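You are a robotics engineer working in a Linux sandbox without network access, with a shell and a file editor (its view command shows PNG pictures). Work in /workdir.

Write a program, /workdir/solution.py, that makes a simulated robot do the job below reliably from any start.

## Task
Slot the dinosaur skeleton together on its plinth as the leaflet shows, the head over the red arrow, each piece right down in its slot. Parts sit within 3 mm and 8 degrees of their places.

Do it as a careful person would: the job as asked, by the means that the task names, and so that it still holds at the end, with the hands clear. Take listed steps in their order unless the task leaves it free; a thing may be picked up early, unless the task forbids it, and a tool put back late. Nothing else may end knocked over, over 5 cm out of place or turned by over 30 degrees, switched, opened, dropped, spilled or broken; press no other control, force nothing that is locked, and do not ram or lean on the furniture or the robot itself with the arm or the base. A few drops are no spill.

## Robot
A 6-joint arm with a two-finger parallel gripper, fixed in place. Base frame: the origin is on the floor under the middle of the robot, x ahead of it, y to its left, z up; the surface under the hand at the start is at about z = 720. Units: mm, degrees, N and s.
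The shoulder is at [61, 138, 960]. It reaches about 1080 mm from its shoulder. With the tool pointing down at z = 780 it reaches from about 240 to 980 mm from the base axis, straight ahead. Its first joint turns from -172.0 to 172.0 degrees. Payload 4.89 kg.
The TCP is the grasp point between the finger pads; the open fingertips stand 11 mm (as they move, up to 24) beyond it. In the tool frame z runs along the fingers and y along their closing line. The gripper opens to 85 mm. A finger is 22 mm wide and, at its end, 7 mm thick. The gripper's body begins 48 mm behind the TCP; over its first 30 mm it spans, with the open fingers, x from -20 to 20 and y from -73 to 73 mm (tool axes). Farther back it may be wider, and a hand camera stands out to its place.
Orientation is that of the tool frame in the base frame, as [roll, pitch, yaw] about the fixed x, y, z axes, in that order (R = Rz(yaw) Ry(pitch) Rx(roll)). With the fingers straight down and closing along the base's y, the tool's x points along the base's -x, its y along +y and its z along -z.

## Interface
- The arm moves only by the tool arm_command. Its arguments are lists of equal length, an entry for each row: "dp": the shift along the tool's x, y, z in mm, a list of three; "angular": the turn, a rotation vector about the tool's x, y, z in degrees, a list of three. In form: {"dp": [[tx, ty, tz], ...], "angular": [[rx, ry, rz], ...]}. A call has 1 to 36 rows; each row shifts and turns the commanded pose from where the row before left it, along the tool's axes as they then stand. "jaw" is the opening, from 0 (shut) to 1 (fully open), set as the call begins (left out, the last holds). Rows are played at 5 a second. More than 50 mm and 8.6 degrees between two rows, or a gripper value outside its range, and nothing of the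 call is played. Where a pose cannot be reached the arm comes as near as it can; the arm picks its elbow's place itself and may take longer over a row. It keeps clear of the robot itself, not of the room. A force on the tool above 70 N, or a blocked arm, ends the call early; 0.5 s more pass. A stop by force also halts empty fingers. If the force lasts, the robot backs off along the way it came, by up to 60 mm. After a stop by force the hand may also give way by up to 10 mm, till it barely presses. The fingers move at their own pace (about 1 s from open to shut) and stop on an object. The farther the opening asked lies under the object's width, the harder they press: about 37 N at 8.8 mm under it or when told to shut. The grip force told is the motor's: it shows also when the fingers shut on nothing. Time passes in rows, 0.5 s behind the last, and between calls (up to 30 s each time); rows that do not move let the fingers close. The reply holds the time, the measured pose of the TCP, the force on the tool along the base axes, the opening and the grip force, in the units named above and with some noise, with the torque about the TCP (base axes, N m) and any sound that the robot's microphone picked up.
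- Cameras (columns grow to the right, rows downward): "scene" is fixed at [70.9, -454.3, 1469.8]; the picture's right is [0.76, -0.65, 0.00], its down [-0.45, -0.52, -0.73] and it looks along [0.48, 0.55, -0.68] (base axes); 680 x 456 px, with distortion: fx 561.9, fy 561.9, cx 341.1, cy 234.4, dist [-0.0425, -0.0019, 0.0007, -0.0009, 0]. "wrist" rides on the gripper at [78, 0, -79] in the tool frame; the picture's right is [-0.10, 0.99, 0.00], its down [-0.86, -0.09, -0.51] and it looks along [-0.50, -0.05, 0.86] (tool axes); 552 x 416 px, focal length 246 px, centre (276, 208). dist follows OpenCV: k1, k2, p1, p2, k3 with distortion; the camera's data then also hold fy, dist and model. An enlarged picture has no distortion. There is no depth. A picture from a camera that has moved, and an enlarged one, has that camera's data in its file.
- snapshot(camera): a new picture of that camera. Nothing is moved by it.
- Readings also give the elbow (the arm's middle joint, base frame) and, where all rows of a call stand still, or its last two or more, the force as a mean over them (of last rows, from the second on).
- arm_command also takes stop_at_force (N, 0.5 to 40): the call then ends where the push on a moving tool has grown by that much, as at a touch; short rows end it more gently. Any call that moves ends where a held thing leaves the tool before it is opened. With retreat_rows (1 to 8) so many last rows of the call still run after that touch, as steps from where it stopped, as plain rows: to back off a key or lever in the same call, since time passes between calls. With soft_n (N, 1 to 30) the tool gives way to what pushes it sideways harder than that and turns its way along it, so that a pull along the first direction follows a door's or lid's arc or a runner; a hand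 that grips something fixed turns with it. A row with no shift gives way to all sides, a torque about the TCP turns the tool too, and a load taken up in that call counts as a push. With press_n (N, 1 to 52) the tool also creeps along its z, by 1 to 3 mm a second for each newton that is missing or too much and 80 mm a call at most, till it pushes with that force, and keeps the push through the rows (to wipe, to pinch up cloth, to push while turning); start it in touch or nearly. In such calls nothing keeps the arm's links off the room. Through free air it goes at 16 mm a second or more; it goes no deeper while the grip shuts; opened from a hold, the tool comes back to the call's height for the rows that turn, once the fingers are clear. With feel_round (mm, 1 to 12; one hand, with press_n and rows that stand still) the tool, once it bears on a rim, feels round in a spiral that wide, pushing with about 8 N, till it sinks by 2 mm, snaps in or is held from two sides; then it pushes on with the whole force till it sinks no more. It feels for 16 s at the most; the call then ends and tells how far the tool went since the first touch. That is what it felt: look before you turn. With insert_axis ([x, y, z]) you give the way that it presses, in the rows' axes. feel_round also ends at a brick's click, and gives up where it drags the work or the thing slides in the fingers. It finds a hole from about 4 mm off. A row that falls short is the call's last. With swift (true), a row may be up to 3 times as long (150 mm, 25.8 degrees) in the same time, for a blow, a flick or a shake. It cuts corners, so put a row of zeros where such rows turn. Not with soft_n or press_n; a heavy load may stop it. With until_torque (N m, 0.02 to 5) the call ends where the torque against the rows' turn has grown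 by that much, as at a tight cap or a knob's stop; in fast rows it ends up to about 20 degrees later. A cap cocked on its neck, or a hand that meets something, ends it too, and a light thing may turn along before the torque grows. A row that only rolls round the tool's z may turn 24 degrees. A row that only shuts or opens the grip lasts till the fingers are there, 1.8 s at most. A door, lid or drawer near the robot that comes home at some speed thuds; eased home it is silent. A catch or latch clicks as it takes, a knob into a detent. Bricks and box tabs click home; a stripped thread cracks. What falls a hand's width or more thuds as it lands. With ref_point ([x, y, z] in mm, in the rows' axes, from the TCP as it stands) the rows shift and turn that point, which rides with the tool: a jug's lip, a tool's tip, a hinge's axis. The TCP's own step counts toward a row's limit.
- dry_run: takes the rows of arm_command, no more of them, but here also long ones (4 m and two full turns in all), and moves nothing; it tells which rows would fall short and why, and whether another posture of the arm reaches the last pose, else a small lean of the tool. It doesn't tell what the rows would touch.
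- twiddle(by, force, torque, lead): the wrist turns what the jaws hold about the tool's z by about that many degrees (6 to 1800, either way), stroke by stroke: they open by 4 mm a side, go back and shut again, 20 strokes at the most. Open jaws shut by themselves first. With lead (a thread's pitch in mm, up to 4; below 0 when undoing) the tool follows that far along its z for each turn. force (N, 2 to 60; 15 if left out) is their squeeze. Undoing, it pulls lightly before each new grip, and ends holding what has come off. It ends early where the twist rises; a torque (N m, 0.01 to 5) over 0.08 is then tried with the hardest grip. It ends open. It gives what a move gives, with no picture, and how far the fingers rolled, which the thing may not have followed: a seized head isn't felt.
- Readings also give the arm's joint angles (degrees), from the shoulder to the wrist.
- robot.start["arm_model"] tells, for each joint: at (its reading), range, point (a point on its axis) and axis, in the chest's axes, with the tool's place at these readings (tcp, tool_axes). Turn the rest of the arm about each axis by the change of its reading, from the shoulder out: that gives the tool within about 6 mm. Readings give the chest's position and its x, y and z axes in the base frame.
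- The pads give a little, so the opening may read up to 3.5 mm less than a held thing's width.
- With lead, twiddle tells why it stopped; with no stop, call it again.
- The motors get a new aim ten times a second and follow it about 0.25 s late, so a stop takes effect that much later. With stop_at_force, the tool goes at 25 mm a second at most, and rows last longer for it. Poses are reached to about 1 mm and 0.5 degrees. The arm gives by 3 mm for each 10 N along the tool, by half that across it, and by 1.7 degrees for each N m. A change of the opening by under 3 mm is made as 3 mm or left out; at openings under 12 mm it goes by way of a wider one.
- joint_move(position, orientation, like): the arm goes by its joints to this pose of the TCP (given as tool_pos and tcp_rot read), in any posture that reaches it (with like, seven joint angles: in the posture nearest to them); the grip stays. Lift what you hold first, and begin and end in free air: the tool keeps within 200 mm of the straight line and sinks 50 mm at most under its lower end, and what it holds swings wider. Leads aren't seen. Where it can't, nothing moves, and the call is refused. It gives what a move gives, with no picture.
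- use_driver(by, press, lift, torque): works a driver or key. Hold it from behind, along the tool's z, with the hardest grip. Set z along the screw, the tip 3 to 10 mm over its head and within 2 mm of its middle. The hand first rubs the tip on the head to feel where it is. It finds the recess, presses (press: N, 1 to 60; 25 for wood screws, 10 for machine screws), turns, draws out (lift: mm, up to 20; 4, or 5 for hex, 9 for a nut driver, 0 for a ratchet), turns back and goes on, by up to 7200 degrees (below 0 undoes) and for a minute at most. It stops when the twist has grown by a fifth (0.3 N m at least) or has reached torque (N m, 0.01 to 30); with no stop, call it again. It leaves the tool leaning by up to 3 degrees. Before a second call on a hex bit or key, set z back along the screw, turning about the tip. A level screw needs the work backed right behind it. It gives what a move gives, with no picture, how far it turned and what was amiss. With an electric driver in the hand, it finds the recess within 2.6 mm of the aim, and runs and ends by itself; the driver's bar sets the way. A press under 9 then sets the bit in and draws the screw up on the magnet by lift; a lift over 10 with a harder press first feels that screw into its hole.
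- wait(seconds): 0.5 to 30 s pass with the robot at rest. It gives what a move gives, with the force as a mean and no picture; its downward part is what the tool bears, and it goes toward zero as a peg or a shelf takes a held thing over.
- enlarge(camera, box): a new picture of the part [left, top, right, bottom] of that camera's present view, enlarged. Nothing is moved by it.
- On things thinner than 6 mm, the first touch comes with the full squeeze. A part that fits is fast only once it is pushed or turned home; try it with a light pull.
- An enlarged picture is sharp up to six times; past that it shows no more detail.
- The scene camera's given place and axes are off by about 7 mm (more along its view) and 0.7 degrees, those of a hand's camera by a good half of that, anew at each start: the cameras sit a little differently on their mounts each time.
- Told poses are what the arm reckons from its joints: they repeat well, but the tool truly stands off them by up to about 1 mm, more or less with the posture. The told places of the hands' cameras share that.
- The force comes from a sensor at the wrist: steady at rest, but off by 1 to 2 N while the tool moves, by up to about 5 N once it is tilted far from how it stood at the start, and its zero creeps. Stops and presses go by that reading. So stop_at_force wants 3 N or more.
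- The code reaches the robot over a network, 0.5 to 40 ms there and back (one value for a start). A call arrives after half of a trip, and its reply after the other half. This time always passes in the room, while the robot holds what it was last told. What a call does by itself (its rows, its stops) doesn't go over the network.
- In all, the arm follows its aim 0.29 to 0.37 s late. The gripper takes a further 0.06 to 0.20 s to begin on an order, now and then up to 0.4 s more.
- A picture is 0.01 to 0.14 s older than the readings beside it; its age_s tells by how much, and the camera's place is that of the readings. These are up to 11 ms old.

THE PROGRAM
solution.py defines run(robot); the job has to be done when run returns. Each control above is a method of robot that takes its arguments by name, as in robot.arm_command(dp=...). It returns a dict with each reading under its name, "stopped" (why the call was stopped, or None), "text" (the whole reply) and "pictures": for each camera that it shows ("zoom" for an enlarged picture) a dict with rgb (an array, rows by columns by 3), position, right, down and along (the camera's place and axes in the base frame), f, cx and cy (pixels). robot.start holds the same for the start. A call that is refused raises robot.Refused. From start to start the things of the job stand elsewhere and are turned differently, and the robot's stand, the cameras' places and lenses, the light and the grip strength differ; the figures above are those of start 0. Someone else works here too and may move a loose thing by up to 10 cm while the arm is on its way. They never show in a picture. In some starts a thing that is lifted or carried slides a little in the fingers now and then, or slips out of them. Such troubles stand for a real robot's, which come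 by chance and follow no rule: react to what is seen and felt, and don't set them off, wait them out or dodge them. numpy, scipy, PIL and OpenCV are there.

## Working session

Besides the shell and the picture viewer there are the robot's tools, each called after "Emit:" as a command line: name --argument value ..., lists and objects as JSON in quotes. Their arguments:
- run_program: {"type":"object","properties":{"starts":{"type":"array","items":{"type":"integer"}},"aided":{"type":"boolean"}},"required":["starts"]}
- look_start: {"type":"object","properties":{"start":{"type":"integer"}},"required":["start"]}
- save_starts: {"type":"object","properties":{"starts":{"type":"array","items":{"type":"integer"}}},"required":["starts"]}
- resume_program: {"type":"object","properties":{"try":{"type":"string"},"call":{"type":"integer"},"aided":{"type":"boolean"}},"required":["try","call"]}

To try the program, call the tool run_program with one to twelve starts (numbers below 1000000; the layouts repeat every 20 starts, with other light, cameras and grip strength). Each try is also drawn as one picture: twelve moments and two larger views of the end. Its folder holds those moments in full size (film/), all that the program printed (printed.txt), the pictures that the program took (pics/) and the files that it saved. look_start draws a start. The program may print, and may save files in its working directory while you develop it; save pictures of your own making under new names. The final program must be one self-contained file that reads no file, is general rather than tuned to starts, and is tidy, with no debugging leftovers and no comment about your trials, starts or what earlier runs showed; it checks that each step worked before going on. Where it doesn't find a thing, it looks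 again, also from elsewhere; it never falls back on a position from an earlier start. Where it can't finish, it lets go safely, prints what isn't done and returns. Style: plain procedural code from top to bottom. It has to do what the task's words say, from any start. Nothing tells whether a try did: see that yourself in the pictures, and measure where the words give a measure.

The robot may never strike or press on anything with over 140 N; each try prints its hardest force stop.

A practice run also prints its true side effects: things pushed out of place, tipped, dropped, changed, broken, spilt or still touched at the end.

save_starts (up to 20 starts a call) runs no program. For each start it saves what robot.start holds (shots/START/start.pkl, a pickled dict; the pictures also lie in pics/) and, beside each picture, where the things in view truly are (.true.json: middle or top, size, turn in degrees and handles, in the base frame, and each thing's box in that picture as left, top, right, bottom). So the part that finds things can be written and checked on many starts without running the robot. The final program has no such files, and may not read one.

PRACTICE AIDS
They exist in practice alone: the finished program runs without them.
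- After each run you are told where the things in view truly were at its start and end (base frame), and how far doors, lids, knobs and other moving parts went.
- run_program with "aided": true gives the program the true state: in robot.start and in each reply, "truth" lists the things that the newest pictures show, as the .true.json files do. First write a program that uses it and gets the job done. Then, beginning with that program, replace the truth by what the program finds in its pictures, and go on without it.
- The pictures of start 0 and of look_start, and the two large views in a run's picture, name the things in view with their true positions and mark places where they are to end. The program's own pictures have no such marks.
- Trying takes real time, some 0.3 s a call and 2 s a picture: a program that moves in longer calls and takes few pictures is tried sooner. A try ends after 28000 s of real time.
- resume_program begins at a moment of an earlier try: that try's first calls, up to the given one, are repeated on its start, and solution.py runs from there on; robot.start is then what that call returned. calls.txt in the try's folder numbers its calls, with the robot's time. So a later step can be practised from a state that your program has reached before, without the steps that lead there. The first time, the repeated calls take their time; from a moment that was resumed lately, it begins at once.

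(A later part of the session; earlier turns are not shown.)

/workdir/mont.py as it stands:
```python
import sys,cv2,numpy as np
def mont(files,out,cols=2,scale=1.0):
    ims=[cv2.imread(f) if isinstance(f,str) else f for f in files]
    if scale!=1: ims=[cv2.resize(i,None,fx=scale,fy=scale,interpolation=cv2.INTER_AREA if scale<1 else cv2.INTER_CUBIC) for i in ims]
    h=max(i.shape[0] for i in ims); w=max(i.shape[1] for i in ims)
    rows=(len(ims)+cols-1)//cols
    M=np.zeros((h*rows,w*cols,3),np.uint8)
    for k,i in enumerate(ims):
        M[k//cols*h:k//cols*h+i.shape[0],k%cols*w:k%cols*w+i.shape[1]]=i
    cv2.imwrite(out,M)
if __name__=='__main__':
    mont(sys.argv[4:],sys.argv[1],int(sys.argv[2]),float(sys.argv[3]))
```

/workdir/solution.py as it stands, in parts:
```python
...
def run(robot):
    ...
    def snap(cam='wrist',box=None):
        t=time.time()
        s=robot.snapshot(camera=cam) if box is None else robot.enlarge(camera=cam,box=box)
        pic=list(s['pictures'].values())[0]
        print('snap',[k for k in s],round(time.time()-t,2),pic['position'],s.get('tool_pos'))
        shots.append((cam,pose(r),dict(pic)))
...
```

View /workdir/tmp/a.png

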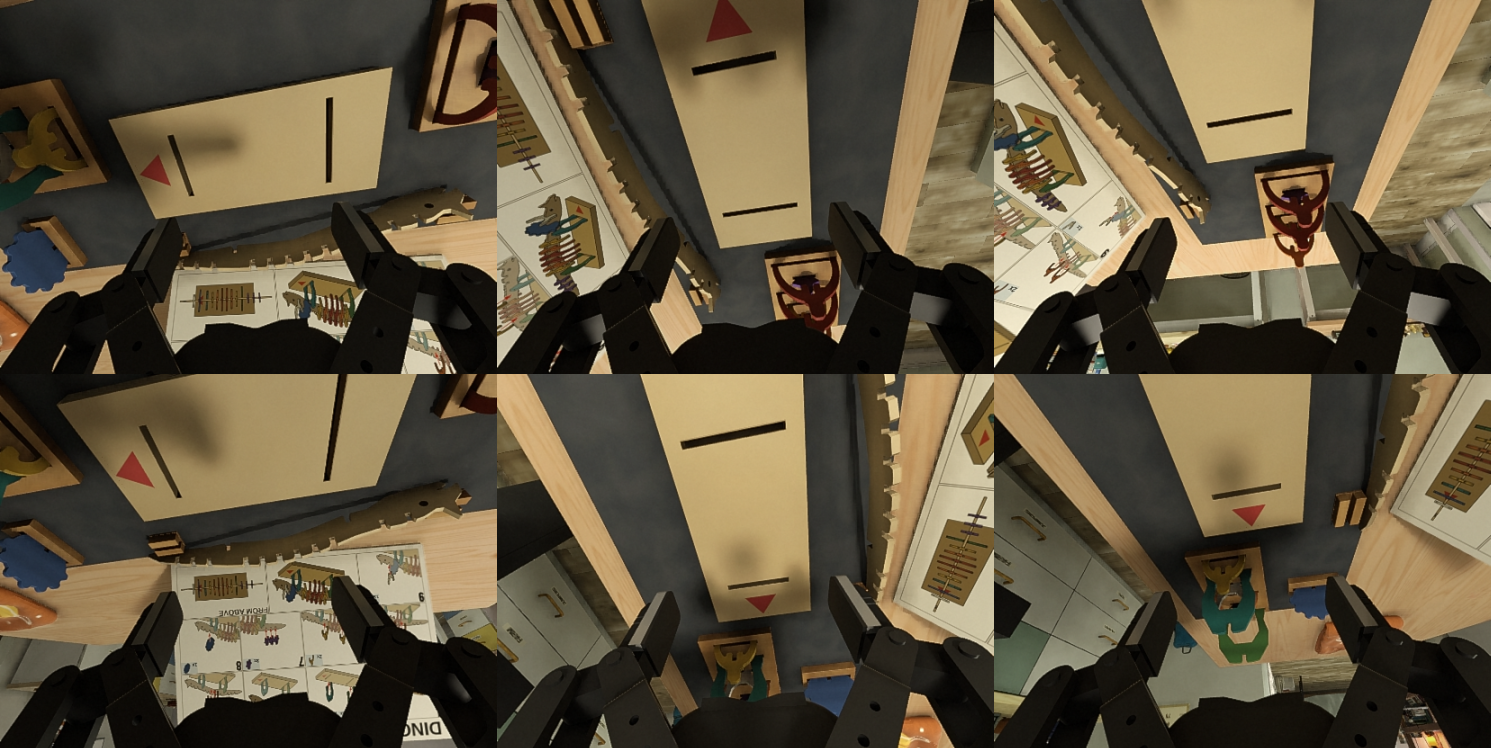

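```bash
mkdir -p /workdir/dev; cd /workdir; cat > dev/vis0.py <<'EOF'
import numpy as np, cv2, pickle
from scipy.spatial.transform import Rotation as Rot
def rot(v): return Rot.from_rotvec(np.radians(v)).as_matrix()
def camof(pic,d=np.zeros(6)):
    M=np.array([pic['right'],pic['down'],pic['along']],float).T
    u,_,v=np.linalg.svd(M); M=u@v
    return np.array(pic['position'])+M@d[:3], M@rot(d[3:6]), pic['f']*(1+(d[6]/100 if len(d)>6 else 0)), np.array([pic['cx'],pic['cy']])
def proj(cam,X):
    C,M,f,c=cam; q=(X-C)@M
    return q[:,:2]/np.maximum(q[:,2:],1)*f+c
def backproj(cam,uv,p0,n):
    C,M,f,c=cam; d=np.c_[(np.atleast_2d(uv)-c)/f,np.ones(len(np.atleast_2d(uv)))]@M.T
    return C+d*(((p0-C)@n)/(d@n))[:,None]
def search(img,u,n,r,thr=4):
    s=np.arange(-r-1,r+1.01,0.5); t=np.c_[-n[:,1],n[:,0]]
    P=0
    for k in(-1,0,1):
        q=(u[:,None]+n[:,None]*s[None,:,None]+k*t[:,None]).astype(np.float32)
        P=P+cv2.remap(img,q[...,0],q[...,1],cv2.INTER_LINEAR,borderMode=cv2.BORDER_REPLICATE)/3
    g=np.linalg.norm(P[:,2:]-P[:,:-2],axis=2); s=s[1:-1]
    pk=(g[:,1:-1]>=g[:,2:])&(g[:,1:-1]>g[:,:-2])
    sc=np.where(pk,np.sqrt(g[:,1:-1])*np.exp(-0.5*(s[1:-1]/r)**2),0)
    i=sc.argmax(1)+1; a=np.arange(len(u))
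    g0,g1,g2=g[a,i-1],g[a,i],g[a,i+1]
    off=s[i]+0.25*(g0-g2)/np.minimum(g0-2*g1+g2,-1e-6)
    return off,(sc.max(1)>0)&(g1>thr)
def rectify(pic,cam,o,ex,ey,xr,yr,res):
    xs=np.arange(xr[0],xr[1],res); ys=np.arange(yr[1],yr[0],-res)
    X=o+xs[None,:,None]*ex+ys[:,None,None]*ey
    uv=proj(cam,X.reshape(-1,3)).reshape(len(ys),len(xs),2).astype(np.float32)
    return cv2.remap(pic['rgb'][:,:,::-1].copy(),uv[...,0],uv[...,1],cv2.INTER_CUBIC)
def grid(im,xr,yr,res,step=10):
    im=im.copy(); ov=im.copy()
    for x in np.arange(np.ceil(xr[0]/step)*step,xr[1],step):
        c=int(round((x-xr[0])/res)); cv2.line(ov,(c,0),(c,im.shape[0]),(255,255,0),1); cv2.putText(im,f'{x:.0f}',(c+2,12),0,0.4,(0,255,255)); cv2.putText(ov,f'{x:.0f}',(c+2,12),0,0.4,(0,255,255))
    for y in np.arange(np.ceil(yr[0]/step)*step,yr[1],step):
        c=int(round((yr[1]-y)/res)); cv2.line(ov,(0,c),(im.shape[1],c),(255,255,0),1); cv2.putText(im,f'{y:.0f}',(2,c-2),0,0.4,(0,255,255)); cv2.putText(ov,f'{y:.0f}',(2,c-2),0,0.4,(0,255,255))
    return cv2.addWeighted(im,0.7,ov,0.3,0)
EOF
cat > dev/plinth0.py <<'EOF'
import sys; sys.path.insert(0,'/workdir/dev'); sys.path.insert(0,'/workdir')
from vis0 import *
from mont import mont
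np.set_printoptions(precision=2,suppress=True,linewidth=200)
shots=pickle.load(open('/workdir/runs/003_start0/shots.pkl','rb'))[1:]
def model(p):
    L,W,x1,l1,w1,x2,l2,w2,a0,a1,aw=p[11:22]
    def rect(x,a,b): return [(x-a/2,-b/2),(x+a/2,-b/2),(x+a/2,b/2),(x-a/2,b/2)]
    polys=[(rect(0,L,W),[40,20,40,20]),(rect(x1,w1,l1),[2,15,2,15]),(rect(x2,w2,l2),[2,15,2,15]),([(a0,-aw),(a1,0),(a0,aw)],[6,6,6])]
    X=[];T=[]
    for P,ns in polys:
        P=np.array(P)
        for a,b,n in zip(P,np.roll(P,-1,0),ns):
            for t in (np.arange(n)+1)/(n+1): X.append([*(a+(b-a)*t),0]); T.append([*((b-a)/np.linalg.norm(b-a)),0])
    R=rot([0,0,p[10]])@rot([p[22],p[23],0])
    return np.array(X)@R.T+p[7:10],np.array(T)@R.T
p=np.array([0,0,0,0,0,0,0,569,51,749,-87,265,122,85,70,7,-85,85,7,98,122,14,0,0],float)
if __name__=='__main__':
  ex=rot([0,0,-87])[:,0]; ey=rot([0,0,-87])[:,1]
  for it,r in enumerate([12,12,8,8,8,8,6,5,4,3,2,2,2]):
    free=[0,1,2,3,4,5,7,8,9,10]+([13,16] if it>1 else [])+([11,12,14,15,17,18,19,20,21] if it>3 else [])+([22,23] if it>8 else [])+([6] if it>11 and len(sys.argv)>1 else [])
    X,T=model(p); A=[];b=[];idx=[]
    for k,(c,ps,pic) in enumerate(shots):
        cam=camof(pic,p[:7]); u=proj(cam,X); t=proj(cam,X+T*0.1)-u; t/=np.linalg.norm(t,axis=1)[:,None]; n=np.c_[t[:,1],-t[:,0]]
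        off,ok=search(cv2.GaussianBlur(pic['rgb'].astype(np.float32),(0,0),0.7),u,n,r,10)
        ok&=(u[:,0]>5)&(u[:,0]<547)&(u[:,1]>5)&(u[:,1]<222)
        if it<2: ok[120:]=False
        J=[]
        for j in free:
            q=p.copy(); q[j]+=1e-3; J.append(((proj(camof(pic,q[:7]),model(q)[0])-u)*n).sum(1)/1e-3)
        A.append(np.array(J).T[ok]); b.append(off[ok]); idx+= [k]*ok.sum()
    A=np.vstack(A); b=np.concatenate(b); idx=np.array(idx); d=np.zeros(len(free))
    for _ in range(6):
        w=1/(1+((b-A@d)/(r/5))**2); H=A.T@(A*w[:,None])+np.eye(len(free))*0.02; d=np.linalg.solve(H,A.T@(w*b))
    p[free]+=d
  print(p,[round(np.median(np.abs((b-A@d)[idx==k])),2) for k in range(len(shots))]); print(np.sqrt(np.diag(np.linalg.inv(H)))*0.3)
  np.save('/workdir/dev/cal0.npy',p)
  mont([grid(rectify(pic,camof(pic,p[:7]),p[7:10],rot([0,0,p[10]])[:,0],rot([0,0,p[10]])[:,1],(-140,140),(-70,70),0.25),(-140,140),(-70,70),0.25) for c,ps,pic in shots[1:2]],'/workdir/tmp/a.png',1)
EOF
python3 dev/plinth0.py f; python3 dev/plinth0.py
```

```text
[  6.05   1.7   -7.94   0.4   -0.17   0.29   0.15 569.25  50.97 748.9  -86.62 264.23 122.45  81.38  73.07  -0.   -81.62  90.72  -0.    97.36 126.53  19.46  -0.14  -0.04] [np.float64(0.11), np.float64(0.11), np.float64(0.12), np.float64(0.19), np.float64(0.09), np.float64(0.09), np.float64(0.11), np.float64(0.08)]
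[0.1  0.1  0.16 0.02 0.02 0.02 0.02 0.05 0.15 0.01 0.08 0.08 0.21 0.1  0.17 0.05 0.15 0.04 0.1  0.19 0.11 0.05 0.03 0.07]
[  6.05   1.68  -7.67   0.4   -0.17   0.29   0.   569.25  50.95 748.92 -86.62 264.23 122.44  81.37  73.08  -0.   -81.63  90.71  -0.    97.35 126.54  19.45  -0.13  -0.03] [np.float64(0.11), np.float64(0.12), np.float64(0.12), np.float64(0.19), np.float64(0.1), np.float64(0.09), np.float64(0.11), np.float64(0.08)]
[0.1  0.1  0.09 0.02 0.02 0.02 0.02 0.05 0.15 0.01 0.07 0.07 0.21 0.1  0.17 0.05 0.15 0.04 0.1  0.19 0.11 0.05 0.03]
```

View /workdir/tmp/a.png

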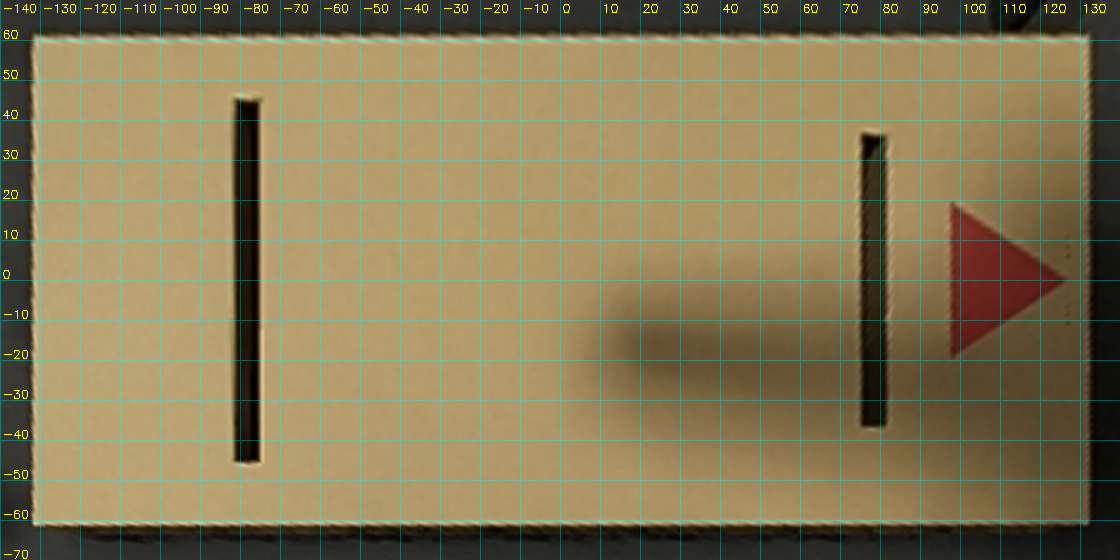

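```bash
cd /workdir; cat > dev/base0.py <<'EOF'
import numpy as np, pickle, time
from scipy.spatial.transform import Rotation as Rot
np.set_printoptions(precision=2,suppress=True,linewidth=200)
def pose(r):
    return np.array(r['tool_pos'],float), Rot.from_euler('xyz',r['tcp_rot'],degrees=True).as_matrix()
def down(yaw,tilt=0,side=0):
    return Rot.from_euler('z',yaw,degrees=True).as_matrix()@np.diag([-1.,1,-1])@Rot.from_euler('YX',[tilt,side],degrees=True).as_matrix()
def rows(p,R,p1,R1,step=40,turn=8):
    rv=Rot.from_matrix(R.T@R1).as_rotvec()
    n=int(max(1,np.ceil(np.linalg.norm(p1-p)/step),np.ceil(np.degrees(np.linalg.norm(rv))/turn)))
    dp=[];an=[]
    for k in range(n):
        Rk=R@Rot.from_rotvec(rv*k/n).as_matrix()
        dp.append((Rk.T@(p1-p)/n).tolist()); an.append(np.degrees(rv/n).tolist())
    return dp,an
class B:
    def __init__(s,robot):
        s.robot=robot; s.r=robot.start; s.P,s.R=pose(s.r); s.shots={}
    def go(s,p1=None,R1=None,step=40,v=False,**kw):
        p1=s.P if p1 is None else np.array(p1,float); R1=s.R if R1 is None else R1
        dp,an=rows(s.P,s.R,p1,R1,step)
        r=s.r=s.robot.arm_command(dp=dp,angular=an,**kw)
        s.P,s.R=p1,R1
        p,Rm=pose(r)
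        if v or r['stopped']: print('go',p1,'err',np.round(p-p1,2),np.round(np.degrees(Rot.from_matrix(Rm@R1.T).as_rotvec()),2),r['stopped'],r['time_s'],r['force'],r['wrist_torque'],r['opening'],r['gripper_force'])
        if r['stopped']: s.P,s.R=p,Rm
    def snap(s,name,cam='wrist',box=None):
        q=s.robot.snapshot(camera=cam) if box is None else s.robot.enlarge(camera=cam,box=[int(b) for b in box])
        pic=dict(list(q['pictures'].values())[0]); pic['pose']=pose(s.r); pic['opening']=s.r['opening']
        s.shots[name]=pic; return pic
    def save(s): pickle.dump(s.shots,open('shots.pkl','wb'))
EOF
cat dev/base0.py > solution.py; cat >> solution.py <<'EOF'
def run(robot):
    b=B(robot)
    sc=robot.start['pictures']['scene']
    S=sc['position']+sc['along']*650
    RS=down(-40.7,0,43)
    if abs(RS[:,1]@sc['along'])<0.9: RS=down(-40.7,0,-43)
    b.go(S,RS)
    for j in (1,0.5,0.26,0.07):
        b.go(jaw=j,v=True); b.snap(f'grip{j}','scene',[341-105,234-110,341+105,234+30]); b.snap(f'wgrip{j}')
    b.go(S,down(49.3,-20)); b.snap('gripside','scene',[341-135,234-140,341+135,234+40])
    b.go(S,down(49.3,43))
    for j in (0.07,0.26,1):
        b.go(jaw=j,v=True); b.snap(f'gripf{j}','scene',[341-105,234-110,341+105,234+30])
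    R0=down(3.3)
    L=[('FL',[534,-171,840],108,[575,-10,749],18),('HL',[541,-304,840],108,[565,110,749],18),('L',[509,234,823],91,[440,150,729],14),('M',[537,-238,812],80,[445,60,729],14),('S',[532,-138,801],68.5,[450,-30,729],14),('T',[540,-271,772],40,[455,-120,729],12),('FR',[675,-238,803],71,[660,-300,729],18),('HO',[534,-205,787],54.5,[460,-220,729],20)]
    for n,p,h,q,off in L:
        g=np.array(p,float)+R0[:,0]*off+[0,0,2]
        b.go([g[0],g[1],930],R0,jaw=0.26)
        b.go(g+[0,0,40]); b.snap(n+'_pre')
        b.go(g,step=10,stop_at_force=8); b.go(jaw=0,v=True); b.go(v=True)
        b.go(g+[0,0,30],step=5,v=True); b.go([g[0],g[1],1020]); b.snap(n+'_held')
        b.go(S-RS[:,2]*h/2,RS,v=True)
        w=max(h*0.55,38)
        b.snap(n,'scene',[341-w*1.5,234-w,341+w*1.5,234+w])
        q=np.array(q,float)+R0[:,0]*off+[0,0,h+2]
        b.go([q[0],q[1],1000],R0); b.go(q+[0,0,8]); b.go(q-[0,0,3],step=1,stop_at_force=4,v=True); print(b.r['text']); b.go(v=True)
        b.go(jaw=0.26,v=True); b.go(b.P+[0,0,40],step=10); b.go([q[0],q[1],930])
    for k,y in enumerate((-80,20,120,220)):
        b.go([690-0.21*y,y,900],down(12,0),jaw=1)
        b.snap(f'bb{k}')
    RB=down(102)
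    g=np.array([684,86,797.])
    b.go(g+[0,0,130],RB,jaw=0.3); b.go(g+[0,0,40]); b.snap('BB_pre'); b.go(g,step=10,stop_at_force=8); b.go(jaw=0,v=True); b.go(g+[0,0,30],step=5,v=True)
    b.go([g[0],g[1],1020]); b.snap('BB_held')
    b.go(S-RS[:,2]*30,RS,v=True)
    b.snap('BB','scene',[341-210,234-140,341+210,234+140])
    for k in range(4): b.snap(f'BB{k}','scene',[341+(k-1.5)*100-60,234-40,341+(k-1.5)*100+60,234+40])
    b.save()
EOF
```

```text
(no output)
```

Emit:
run_program --starts '[0]' --aided true

```text
start 0: the program ran to its end; ended at 236 s after 188 calls; force stops 0; side effects: dino spine is still touched; picture: runs/004_start0/film.png
truly, at the start (base frame, mm): hind leg piece middle [541.0, -304.0, 786.0], turned 93.0 degrees; foreleg piece middle [534.0, -171.0, 786.0], turned 93.0 degrees; backbone middle [684.0, 86.0, 762.0], turned 102.0 degrees; small rib middle [503.0, 333.0, 766.0], turned 93.0 degrees; medium rib middle [537.0, -238.0, 772.0], turned 93.0 degrees; large rib middle [509.0, 234.0, 778.0], turned 93.0 degrees; large rib middle [505.0, 300.0, 778.0], turned 93.0 degrees; medium rib middle [499.0, 400.0, 772.0], turned 93.0 degrees; small rib middle [532.0, -138.0, 766.0], turned 93.0 degrees; tail bone middle [508.0, 267.0, 752.0], turned 93.0 degrees; tail bone middle [502.0, 367.0, 752.0], turned 93.0 degrees; tail bone middle [540.0, -271.0, 752.0], turned 93.0 degrees; neck frill middle [675.0, -238.0, 767.0], turned 93.0 degrees; horn piece middle [534.0, -205.0, 759.0], turned 93.0 degrees; dinosaur plinth middle [569.0, 51.0, 739.0], turned -87.0 degrees; black work board middle [564.0, 50.0, 733.0], turned -87.0 degrees
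truly, at the end (base frame, mm): hind leg piece middle [567.0, 110.0, 803.0], turned 93.0 degrees; foreleg piece middle [575.0, -10.0, 803.0], turned 94.0 degrees; backbone middle [377.0, -96.0, 1023.0], turned -41.0 degrees; small rib middle [503.0, 333.0, 766.0], turned 93.0 degrees; medium rib middle [445.0, 60.0, 769.0], turned 94.0 degrees; large rib middle [440.0, 149.0, 775.0], turned 93.0 degrees; large rib middle [505.0, 300.0, 778.0], turned 93.0 degrees; medium rib middle [499.0, 400.0, 772.0], turned 93.0 degrees; small rib middle [449.0, -31.0, 763.0], turned 93.0 degrees; tail bone middle [508.0, 267.0, 752.0], turned 93.0 degrees; tail bone middle [502.0, 367.0, 752.0], turned 93.0 degrees; tail bone middle [455.0, -120.0, 749.0], turned 93.0 degrees; neck frill middle [656.0, -301.0, 764.0], turned 93.0 degrees; horn piece middle [461.0, -221.0, 756.0], turned 93.0 degrees; dinosaur plinth middle [569.0, 51.0, 739.0], turned -87.0 degrees; black work board middle [564.0, 50.0, 733.0], turned -87.0 degrees
 [254.8, -150.0, 1307.1]
joints allow a turn about the tool's z of: [210.0, -130.0]
chest position: [-0.1, 0.2, 960.0]
chest axes: [[1.0, 0.0, 0.0], [0.0, 1.0, 0.0], [0.0, 0.0, 1.0]]
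stopped in row 8: the force on the tool changed by as much as was asked; the commanded pose now lies on the row's line, as far along as the tool got
go [ 641.3 -301.6  805.6] err [0.  0.1 0. ] [0. 0. 0.] None 185.2 [-0.2, -0.9, 0.2] [0.12, -0.02, 0.02] 6.0 35.6
go [ 641.3 -301.6  805.6] err [0.  0.1 0. ] [-0.   0.   0.5] None 186.5 [-0.3, -0.8, -0.2] [0.12, -0.04, 0.02] 22.1 0.1
go [ 514.03 -206.15  789.  ] err [-0.73 -0.55  0.4 ] [0.09 0.21 0.5 ] None 195.6 [0.0, 0.9, 0.6] [0.09, 0.02, 0.03] 6.0 36.1
go [ 514.03 -206.15  789.  ] err [-0.73 -0.55  0.4 ] [0.09 0.21 0.5 ] None 196.4 [0.0, 1.0, 0.5] [0.09, 0.01, 0.03] 6.0 35.6
go [ 514.03 -206.15  819.  ] err [-0.73 -0.65  0.1 ] [-0.01  0.2   0.5 ] None 198.3 [0.4, 0.1, -1.2] [-0.02, 0.08, 0.0] 6.0 35.2
go [ 392.81  -80.18 1045.97] err [-0.71 -1.62  0.83] [-0.01  0.14  0.2 ] None 202.6 [0.1, 0.7, -1.8] [-0.17, 0.09, 0.04] 6.0 35.4
go [ 440.03 -221.15  782.5 ] err [-0.23 -0.75  4.1 ] [0.09 0.11 0.1 ] stopped in row 11: the force on the tool changed by as much as was asked; the commanded pose now lies on the row's line, as far along as the tool got 209.3 [0.4, -0.3, -0.4] [0.05, 0.07, 0.03] 6.0 35.4
time_s: 209.3
tool_pos: [439.8, -221.9, 786.6]
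tcp_rot: [179.9, -0.1, -176.6]
force: [0.4, -0.3, -0.4]
wrist_torque: [0.05, 0.07, 0.03]
opening: 6.0
gripper_force: 35.4
joint angles: [-48.0, 16.7, 0.0, 133.0, 149.5, 90.1, -51.4]
elbow: [146.9, -86.1, 1367.0]
joints allow a turn about the tool's z of: [220.0, -120.0]
chest position: [-0.1, 0.2, 960.0]
chest axes: [[1.0, 0.0, 0.0], [0.0, 1.0, 0.0], [0.0, 0.0, 1.0]]
stopped in row 11: the force on the tool changed by as much as was asked; the commanded pose now lies on the row's line, as far along as the tool got
go [ 439.8 -221.9  786.6] err [0. 0. 0.] [0. 0. 0.] None 210.1 [0.3, -0.3, -0.4] [0.05, 0.05, 0.03] 6.0 35.4
go [ 439.8 -221.9  786.6] err [0. 0. 0.] [0. 0. 0.] None 211.3 [0.5, -0.3, -0.5] [0.06, 0.07, 0.03] 22.1 0.0
go [684.  86. 797.] err [-0.6  0.7 -0.9] [ 0.12 -0.08 -0.  ] None 228.4 [0.1, -0.8, 0.5] [0.09, -0.02, -0.02] 6.0 35.9
go [684.  86. 827.] err [-1.4  0.8 -0.8] [ 0.12 -0.08 -0.  ] None 230.3 [-0.3, -0.3, -0.5] [0.04, -0.04, 0.01] 6.0 35.4
go [ 394.03  -78.75 1047.99] err [-0.73 -0.15 -0.29] [-0.14 -0.01 -0.1 ] None 236.3 [1.8, 0.8, -2.8] [-0.2, 0.28, -0.07] 6.0 36.0
```

```bash
cd /workdir; python3 - <<'EOF'
import pickle
from mont import mont
S=pickle.load(open('runs/004_start0/shots.pkl','rb'))
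f=lambda L:[S[n]['rgb'][:,:,::-1].copy() for n in L]
mont(f(['FL','HL','L','M','S','T','FR','HO','BB']),'tmp/a.png',3,0.75)
mont(f(['gripf0.07','gripf0.26','gripf1','grip0.07']),'tmp/b.png',2,0.8)
mont(f(['FL_pre','FL_held','L_held','T_pre','HO_held','BB_held']),'tmp/c.png',3,0.9)
EOF
```

```text
(no output)
```

View /workdir/tmp/a.png

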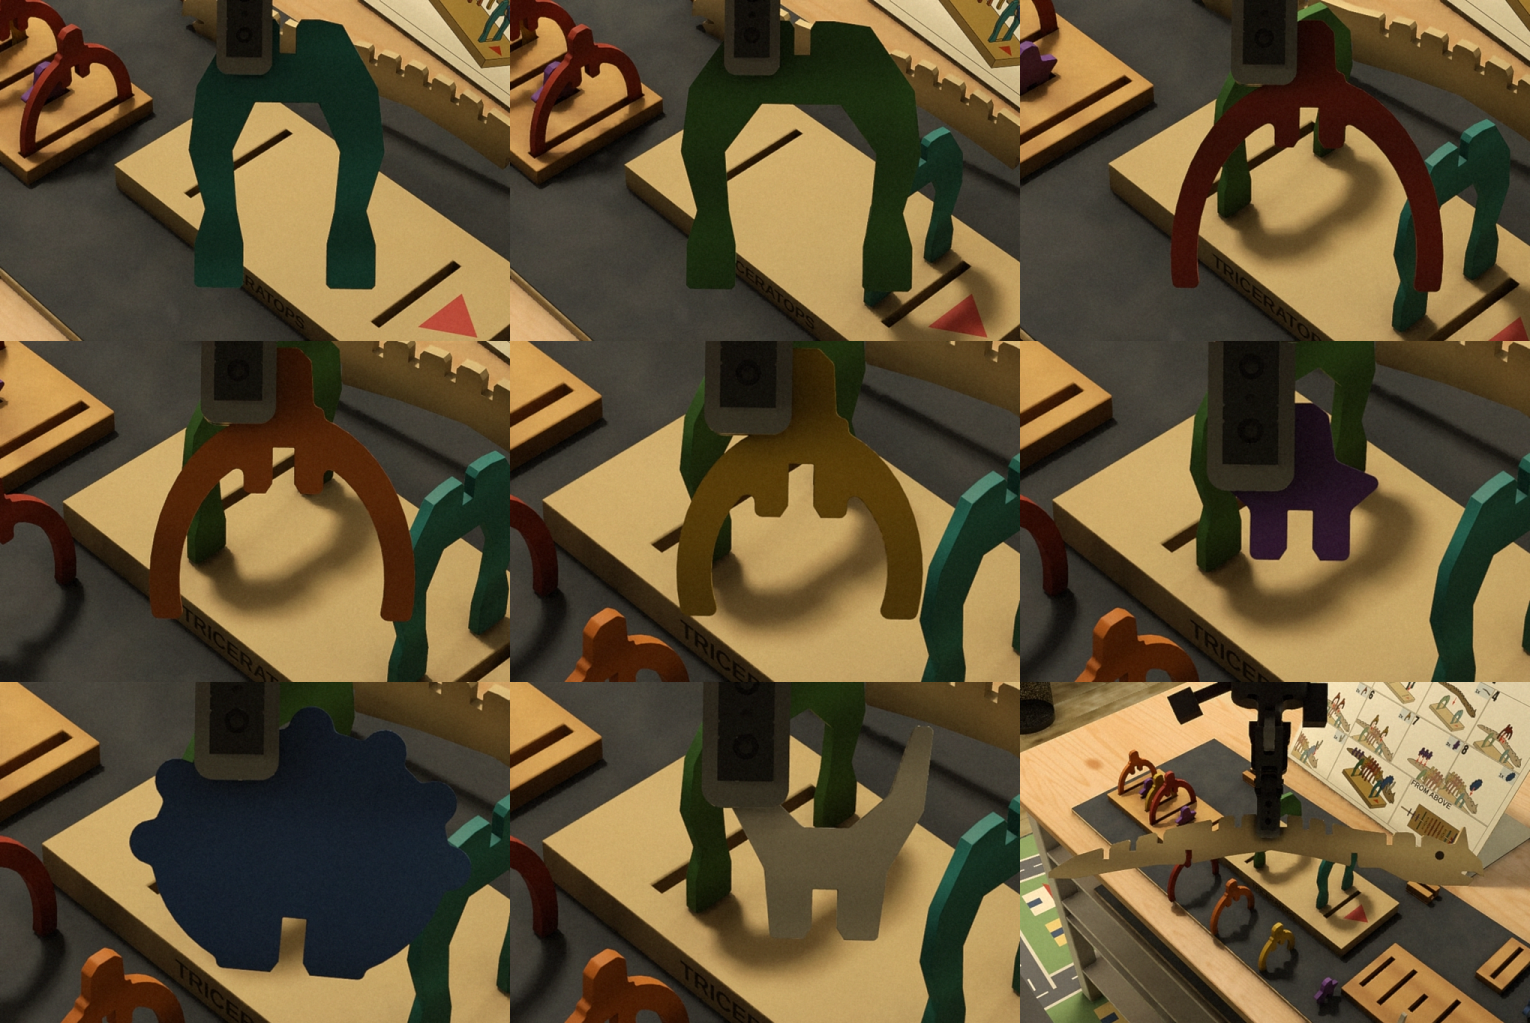

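View /workdir/tmp/c.png

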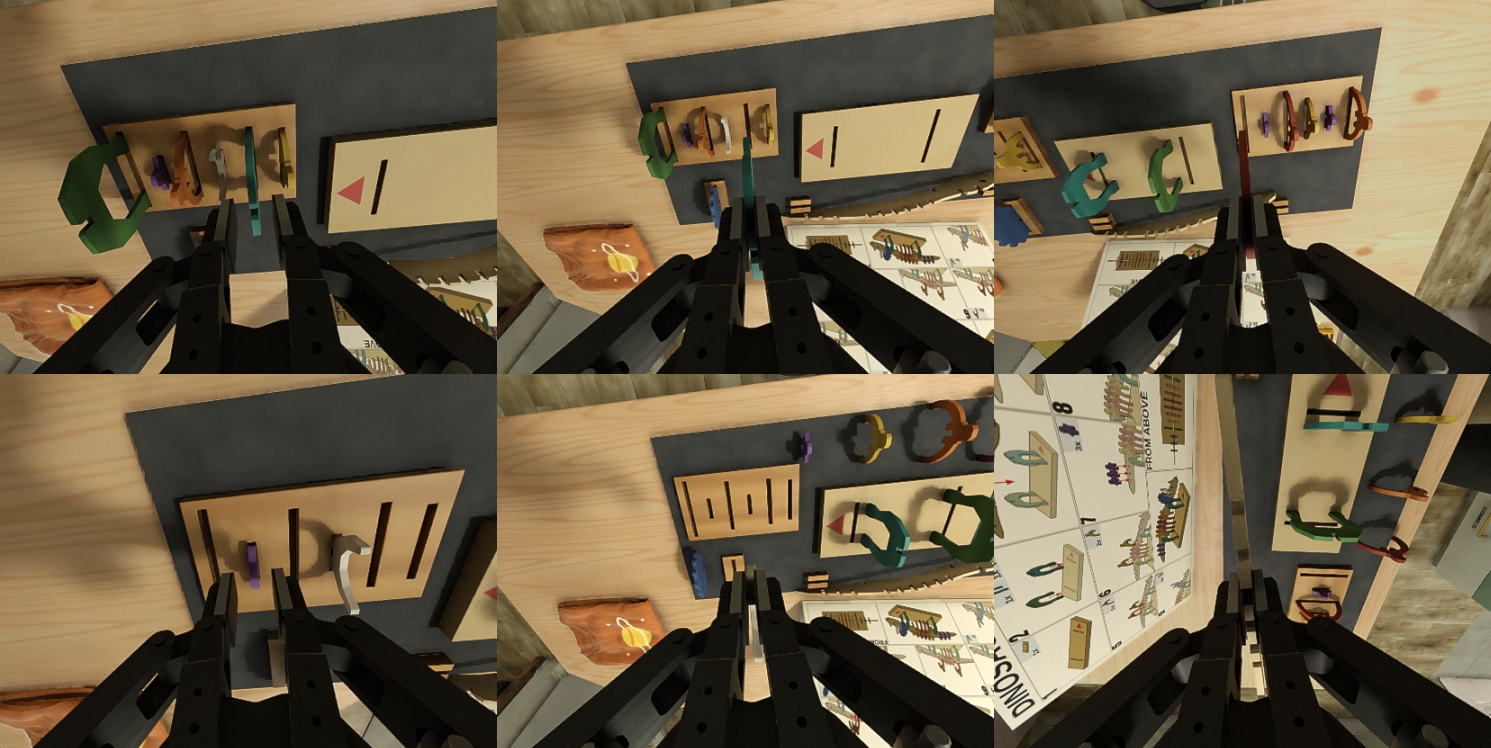

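```bash
cd /workdir; cat > dev/t1.py <<'EOF'
import sys; sys.path.insert(0,'/workdir/dev'); sys.path.insert(0,'/workdir')
from vis0 import *
from mont import mont
S=pickle.load(open('runs/004_start0/shots.pkl','rb'))
ims=[]
for n in ['gripf0.07','gripf0.26']:
    pic=S[n]; p,R=pic['pose']; print(R[:,0]@pic['along'])
    xr,yr=(-75,75),(-30,110)
    im=rectify(pic,camof(pic),p,R[:,1],-R[:,2],xr,yr,0.25)
    im=(255*(im/255.)**0.5).astype(np.uint8)
    ims.append(grid(im,xr,yr,0.25))
pic=S['BB']; p,R=pic['pose']; xr,yr=(-60,130),(-30,170)
im=rectify(pic,camof(pic),p,R[:,0],-R[:,2],xr,yr,0.36);im=(255*(im/255.)**0.5).astype(np.uint8);ims.append(grid(im,xr,yr,0.36,20))
mont(ims,'tmp/b.png',3,0.9)
EOF
python3 dev/t1.py; grep -n "^go" runs/004_start0/printed.txt | grep stopped | cut -c1-100
```

```text
-1.000012402943131
-1.000012402943131
12:go [557.03 -11.04 856.  ] err [0.77 0.44 2.4 ] [ 0.11 -0.09  0.1 ] stopped in row 11: the force o
32:go [547.03 108.96 856.  ] err [0.07 0.44 3.1 ] [-0.19 -0.11 -0.3 ] stopped in row 11: the force o
52:go [426.02 149.19 819.  ] err [-1.22 -0.69  3.9 ] [0.19 0.11 0.1 ] stopped in row 10: the force o
72:go [431.02  59.19 808.  ] err [0.48 0.51 3.5 ] [ 0.01 -0.1   0.1 ] stopped in row 10: the force o
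92:go [436.02 -30.81 796.5 ] err [-0.12 -0.89  3.9 ] [ 0.09  0.11 -0.  ] stopped in row 10: the forc
112:go [ 443.02 -120.69  768.  ] err [-0.22  0.39  3.2 ] [-0.21  0.19  0.2 ] stopped in row 10: the 
132:go [ 642.03 -301.04  799.  ] err [-0.73 -0.56  6.6 ] [ 0.12 -0.29 -0.5 ] stopped in row 8: the f
152:go [ 440.03 -221.15  782.5 ] err [-0.23 -0.75  4.1 ] [0.09 0.11 0.1 ] stopped in row 11: the for
```

View /workdir/tmp/b.png

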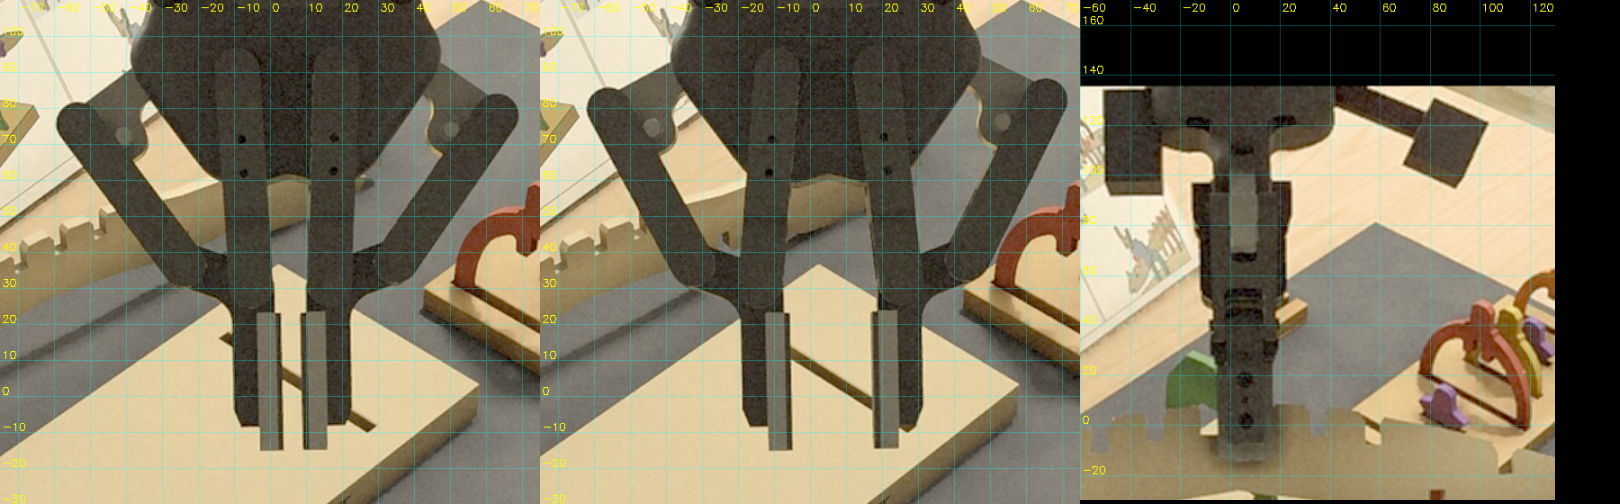

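```bash
cd /workdir; cat > dev/outl.py <<'EOF'
import sys,json; sys.path.insert(0,'/workdir/dev'); sys.path.insert(0,'/workdir')
from vis0 import *
from mont import mont
np.set_printoptions(precision=2,suppress=True,linewidth=200)
names={'HL':'hind leg piece','FL':'foreleg piece','BB':'backbone','S':'small rib','M':'medium rib','L':'large rib','T':'tail bone','FR':'neck frill','HO':'horn piece','PL':'dinosaur plinth','BD':'black work board'}
sz={k:[] for k in names}
for s in range(20):
    by={o['name']:o for o in json.load(open(f'shots/{s}/pics/000_scene.true.json'))['things']}
    for k,n in names.items():
        if n in by: sz[k].append(np.array(by[n]['size'])/by['backbone']['size'][0])
f=260/np.mean(sz['PL'],0)[0]
size={k:np.mean(v,0)*f for k,v in sz.items()}; print(size)
S=pickle.load(open('runs/004_start0/shots.pkl','rb'))
seed={'FL':(345,80),'HL':(860-510,80),'L':(1335-1020,95),'M':(310,435-341),'S':(830-510,450-341),'T':(1325-1020,485-341),'FR':(320,850-682),'HO':(850-510,860-682)}
out={};ims=[]
for n,sd in seed.items():
    pic=S[n]; img=cv2.GaussianBlur(pic['rgb'].astype(np.float32),(0,0),1.0)
    x,y=int(sd[0]/.75),int(sd[1]/.75); c=np.median(img[y-5:y+5,x-5:x+5].reshape(-1,3),0)
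    ch=np.log(img+8)-np.log(c+8); lum=ch.mean(2); d=np.linalg.norm(ch-lum[...,None],axis=2)
    m=((d<(0.07 if n=='HO' else 0.2))&(np.abs(lum)<(0.3 if n=='HO' else 0.55))).astype(np.uint8)
    m=cv2.morphologyEx(m,cv2.MORPH_OPEN,np.ones((5,5)))
    k,lab=cv2.connectedComponents(m); m=(lab==lab[y,x]).astype(np.uint8); m=cv2.dilate(m,np.ones((3,3)))
    con=max(cv2.findContours(m,cv2.RETR_EXTERNAL,cv2.CHAIN_APPROX_NONE)[0],key=len)[:,0].astype(float)
    hull=cv2.convexHull(con.astype(np.float32))[:,0]; e=np.roll(hull,-1,0)-hull
    mid=hull+e/2; i=np.argmax(np.linalg.norm(e,axis=1)*(mid[:,1]>con[:,1].max()-20))
    ex=e[i]/np.linalg.norm(e[i]); ex*=np.sign(ex[0]); ey=np.array([ex[1],-ex[0]])
    q=np.c_[(con-hull[i])@ex,(con-hull[i])@ey]; k=q[:,1].max()/size[n][2]
    low=q[(q[:,1]>4*k)&(q[:,1]<8*k)]; o=hull[i]+ex*(low[:,0].max()+low[:,0].min())/2
    xr,yr=(-8,size[n][1]/2+3),(-3,size[n][2]+4); res=(yr[1]-yr[0])/640
    xs=np.arange(xr[0],xr[1],res); ys=np.arange(yr[1],yr[0],-res)
    uv=(o+k*(xs[None,:,None]*ex+ys[:,None,None]*ey)).astype(np.float32)
    im=cv2.remap(pic['rgb'][:,:,::-1].copy(),uv[...,0],uv[...,1],cv2.INTER_CUBIC); im=(255*(im/255.)**0.7).astype(np.uint8)
    ims.append(grid(im,xr,yr,res,5))
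    q=np.c_[(con-o)@ex,(con-o)@ey]/k
    ap=cv2.approxPolyDP(q.astype(np.float32),0.45,True)[:,0]
    ap=ap[ap[:,0]>0]; print(n,[tuple(np.round(a.astype(float),1).tolist()) for a in ap])
    out[n]=(o,ex,k)
pickle.dump((out,size),open('dev/outl.pkl','wb'))
cv2.imwrite('tmp/a.png',np.hstack([i[:640] for i in ims[:4]])); cv2.imwrite('tmp/b.png',np.hstack([i[:640] for i in ims[4:]]))
EOF
python3 dev/outl.py
```

```text
{'HL': array([  5.97,  94.4 , 105.93]), 'FL': array([  5.97,  77.  , 105.93]), 'BB': array([404.9 ,   5.97,  64.52]), 'S': array([ 5.97, 61.64, 67.36]), 'M': array([ 5.97, 76.5 , 78.74]), 'L': array([ 5.97, 89.68, 89.48]), 'T': array([ 5.97, 38.43, 39.52]), 'FR': array([ 5.97, 88.49, 69.44]), 'HO': array([ 5.97, 51.25, 53.34]), 'PL': array([260.  , 120.27,  19.38]), 'BD': array([770.64, 308.2 ,  25.24])}
FL [(22.8, 104.1), (14.8, 105.9), (7.3, 105.9), (5.2, 103.2), (5.2, 95.2), (4.0, 92.8), (13.3, 73.7), (22.8, 53.4), (20.4, 30.1), (17.5, 17.6), (17.2, 1.5), (18.7, 0.0), (34.8, 0.0), (35.7, 0.9), (35.7, 17.9), (32.4, 29.2), (32.4, 31.3), (36.6, 45.1), (37.7, 46.6), (39.5, 52.2), (38.9, 64.8), (36.9, 79.4)]
HL [(26.1, 104.1), (13.7, 105.9), (4.8, 105.7), (2.8, 102.2), (3.0, 93.6), (2.1, 92.7), (15.0, 73.4), (29.3, 55.1), (30.0, 50.7), (29.0, 38.8), (25.3, 17.7), (25.7, 2.1), (26.3, -0.0), (36.7, 0.2), (37.5, 0.8), (42.9, 0.9), (44.0, 1.9), (44.0, 19.0), (40.1, 31.7), (41.5, 36.4), (43.2, 38.5), (43.2, 40.3), (47.1, 53.7), (44.1, 79.4)]
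L [(8.4, 89.5), (6.4, 89.4), (6.2, 88.1), (5.1, 87.8), (4.6, 85.6), (2.9, 85.3), (2.4, 83.9), (0.5, 82.7), (2.7, 66.8), (3.6, 66.0), (3.5, 55.3), (5.8, 51.8), (11.0, 51.9), (12.1, 52.5), (12.8, 59.3), (14.1, 60.7), (17.4, 60.3), (17.7, 59.2), (24.1, 54.3), (28.9, 48.9), (35.1, 38.3), (38.9, 26.6), (40.2, 19.2), (40.4, 9.0), (39.7, 1.3), (40.8, 0.2), (42.7, 0.0), (48.5, 0.7), (49.7, 10.0), (49.2, 21.8), (47.9, 30.9), (43.0, 45.3), (37.9, 54.9), (32.8, 61.6), (31.1, 62.4), (30.5, 64.3), (24.7, 69.7), (19.4, 73.2), (13.6, 75.6), (12.1, 78.6), (9.4, 80.2), (8.7, 85.6), (7.6, 86.4), (8.4, 86.7)]
M [(38.0, 52.5), (29.3, 63.4), (23.2, 68.5), (15.5, 72.8), (14.3, 74.1), (13.8, 76.6), (11.3, 77.1), (10.7, 78.5), (7.1, 78.7), (5.5, 78.1), (5.8, 76.2), (3.3, 75.9), (3.3, 75.1), (1.7, 74.8), (1.2, 73.4), (3.5, 63.0), (4.1, 62.5), (3.6, 59.7), (4.1, 57.8), (4.2, 49.0), (6.2, 46.3), (13.3, 46.4), (14.4, 47.8), (14.1, 51.9), (14.9, 53.8), (16.0, 54.9), (17.9, 55.0), (22.6, 51.2), (27.1, 46.3), (30.7, 40.8), (35.0, 32.1), (37.0, 22.5), (39.2, 22.0), (37.3, 21.4), (37.7, 11.5), (36.5, 1.6), (38.4, -0.0), (45.8, 0.1), (46.9, 0.9), (48.0, 5.9), (48.4, 14.7), (47.7, 23.8), (44.8, 38.0), (41.9, 45.4)]
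S [(10.3, 66.9), (7.2, 67.3), (7.2, 65.7), (6.3, 64.7), (2.0, 65.1), (1.3, 64.4), (1.4, 62.8), (2.8, 62.8), (2.8, 62.1), (3.5, 48.4), (4.2, 47.4), (4.2, 34.6), (6.4, 31.6), (13.7, 32.0), (14.8, 36.9), (17.1, 38.4), (20.2, 36.1), (25.1, 28.1), (27.9, 18.2), (28.2, 10.7), (27.5, 10.2), (27.1, 6.4), (26.0, 3.5), (26.2, 0.9), (27.4, -0.0), (36.0, 0.1), (36.9, 0.9), (38.2, 7.5), (38.5, 16.5), (37.4, 25.9), (35.4, 33.2), (31.5, 41.7), (28.1, 46.6), (23.5, 51.7), (14.7, 58.2), (13.9, 62.0), (10.3, 64.3)]
T [(2.6, 12.8), (3.6, 11.5), (3.6, 2.8), (4.9, 0.5), (11.1, 0.0), (12.6, 1.4), (12.5, 12.1), (18.9, 18.1), (19.4, 20.2), (15.6, 22.8), (9.4, 25.0), (8.2, 27.0), (6.1, 37.1), (3.2, 39.5)]
FR [(3.2, 14.0), (3.4, 2.7), (5.4, 0.1), (18.3, 0.3), (20.0, 3.0), (31.1, 10.6), (35.8, 17.5), (38.3, 24.1), (42.5, 25.9), (44.6, 28.8), (44.0, 33.8), (42.0, 35.8), (38.2, 37.4), (36.9, 40.5), (37.0, 42.0), (39.3, 46.4), (38.4, 50.6), (35.1, 52.8), (29.0, 52.5), (25.2, 55.9), (24.4, 62.3), (20.9, 64.9), (18.0, 64.9), (13.7, 61.9), (7.1, 63.1), (4.6, 67.2), (2.3, 69.0)]
HO [(25.6, 53.2), (22.1, 53.3), (21.2, 52.5), (15.4, 36.4), (9.1, 30.3), (5.4, 27.8), (2.5, 12.6), (3.2, 12.1), (3.0, 2.7), (4.9, 0.2), (12.5, 0.1), (13.1, 0.6), (15.7, 17.5), (24.3, 31.8), (26.2, 50.4)]
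```

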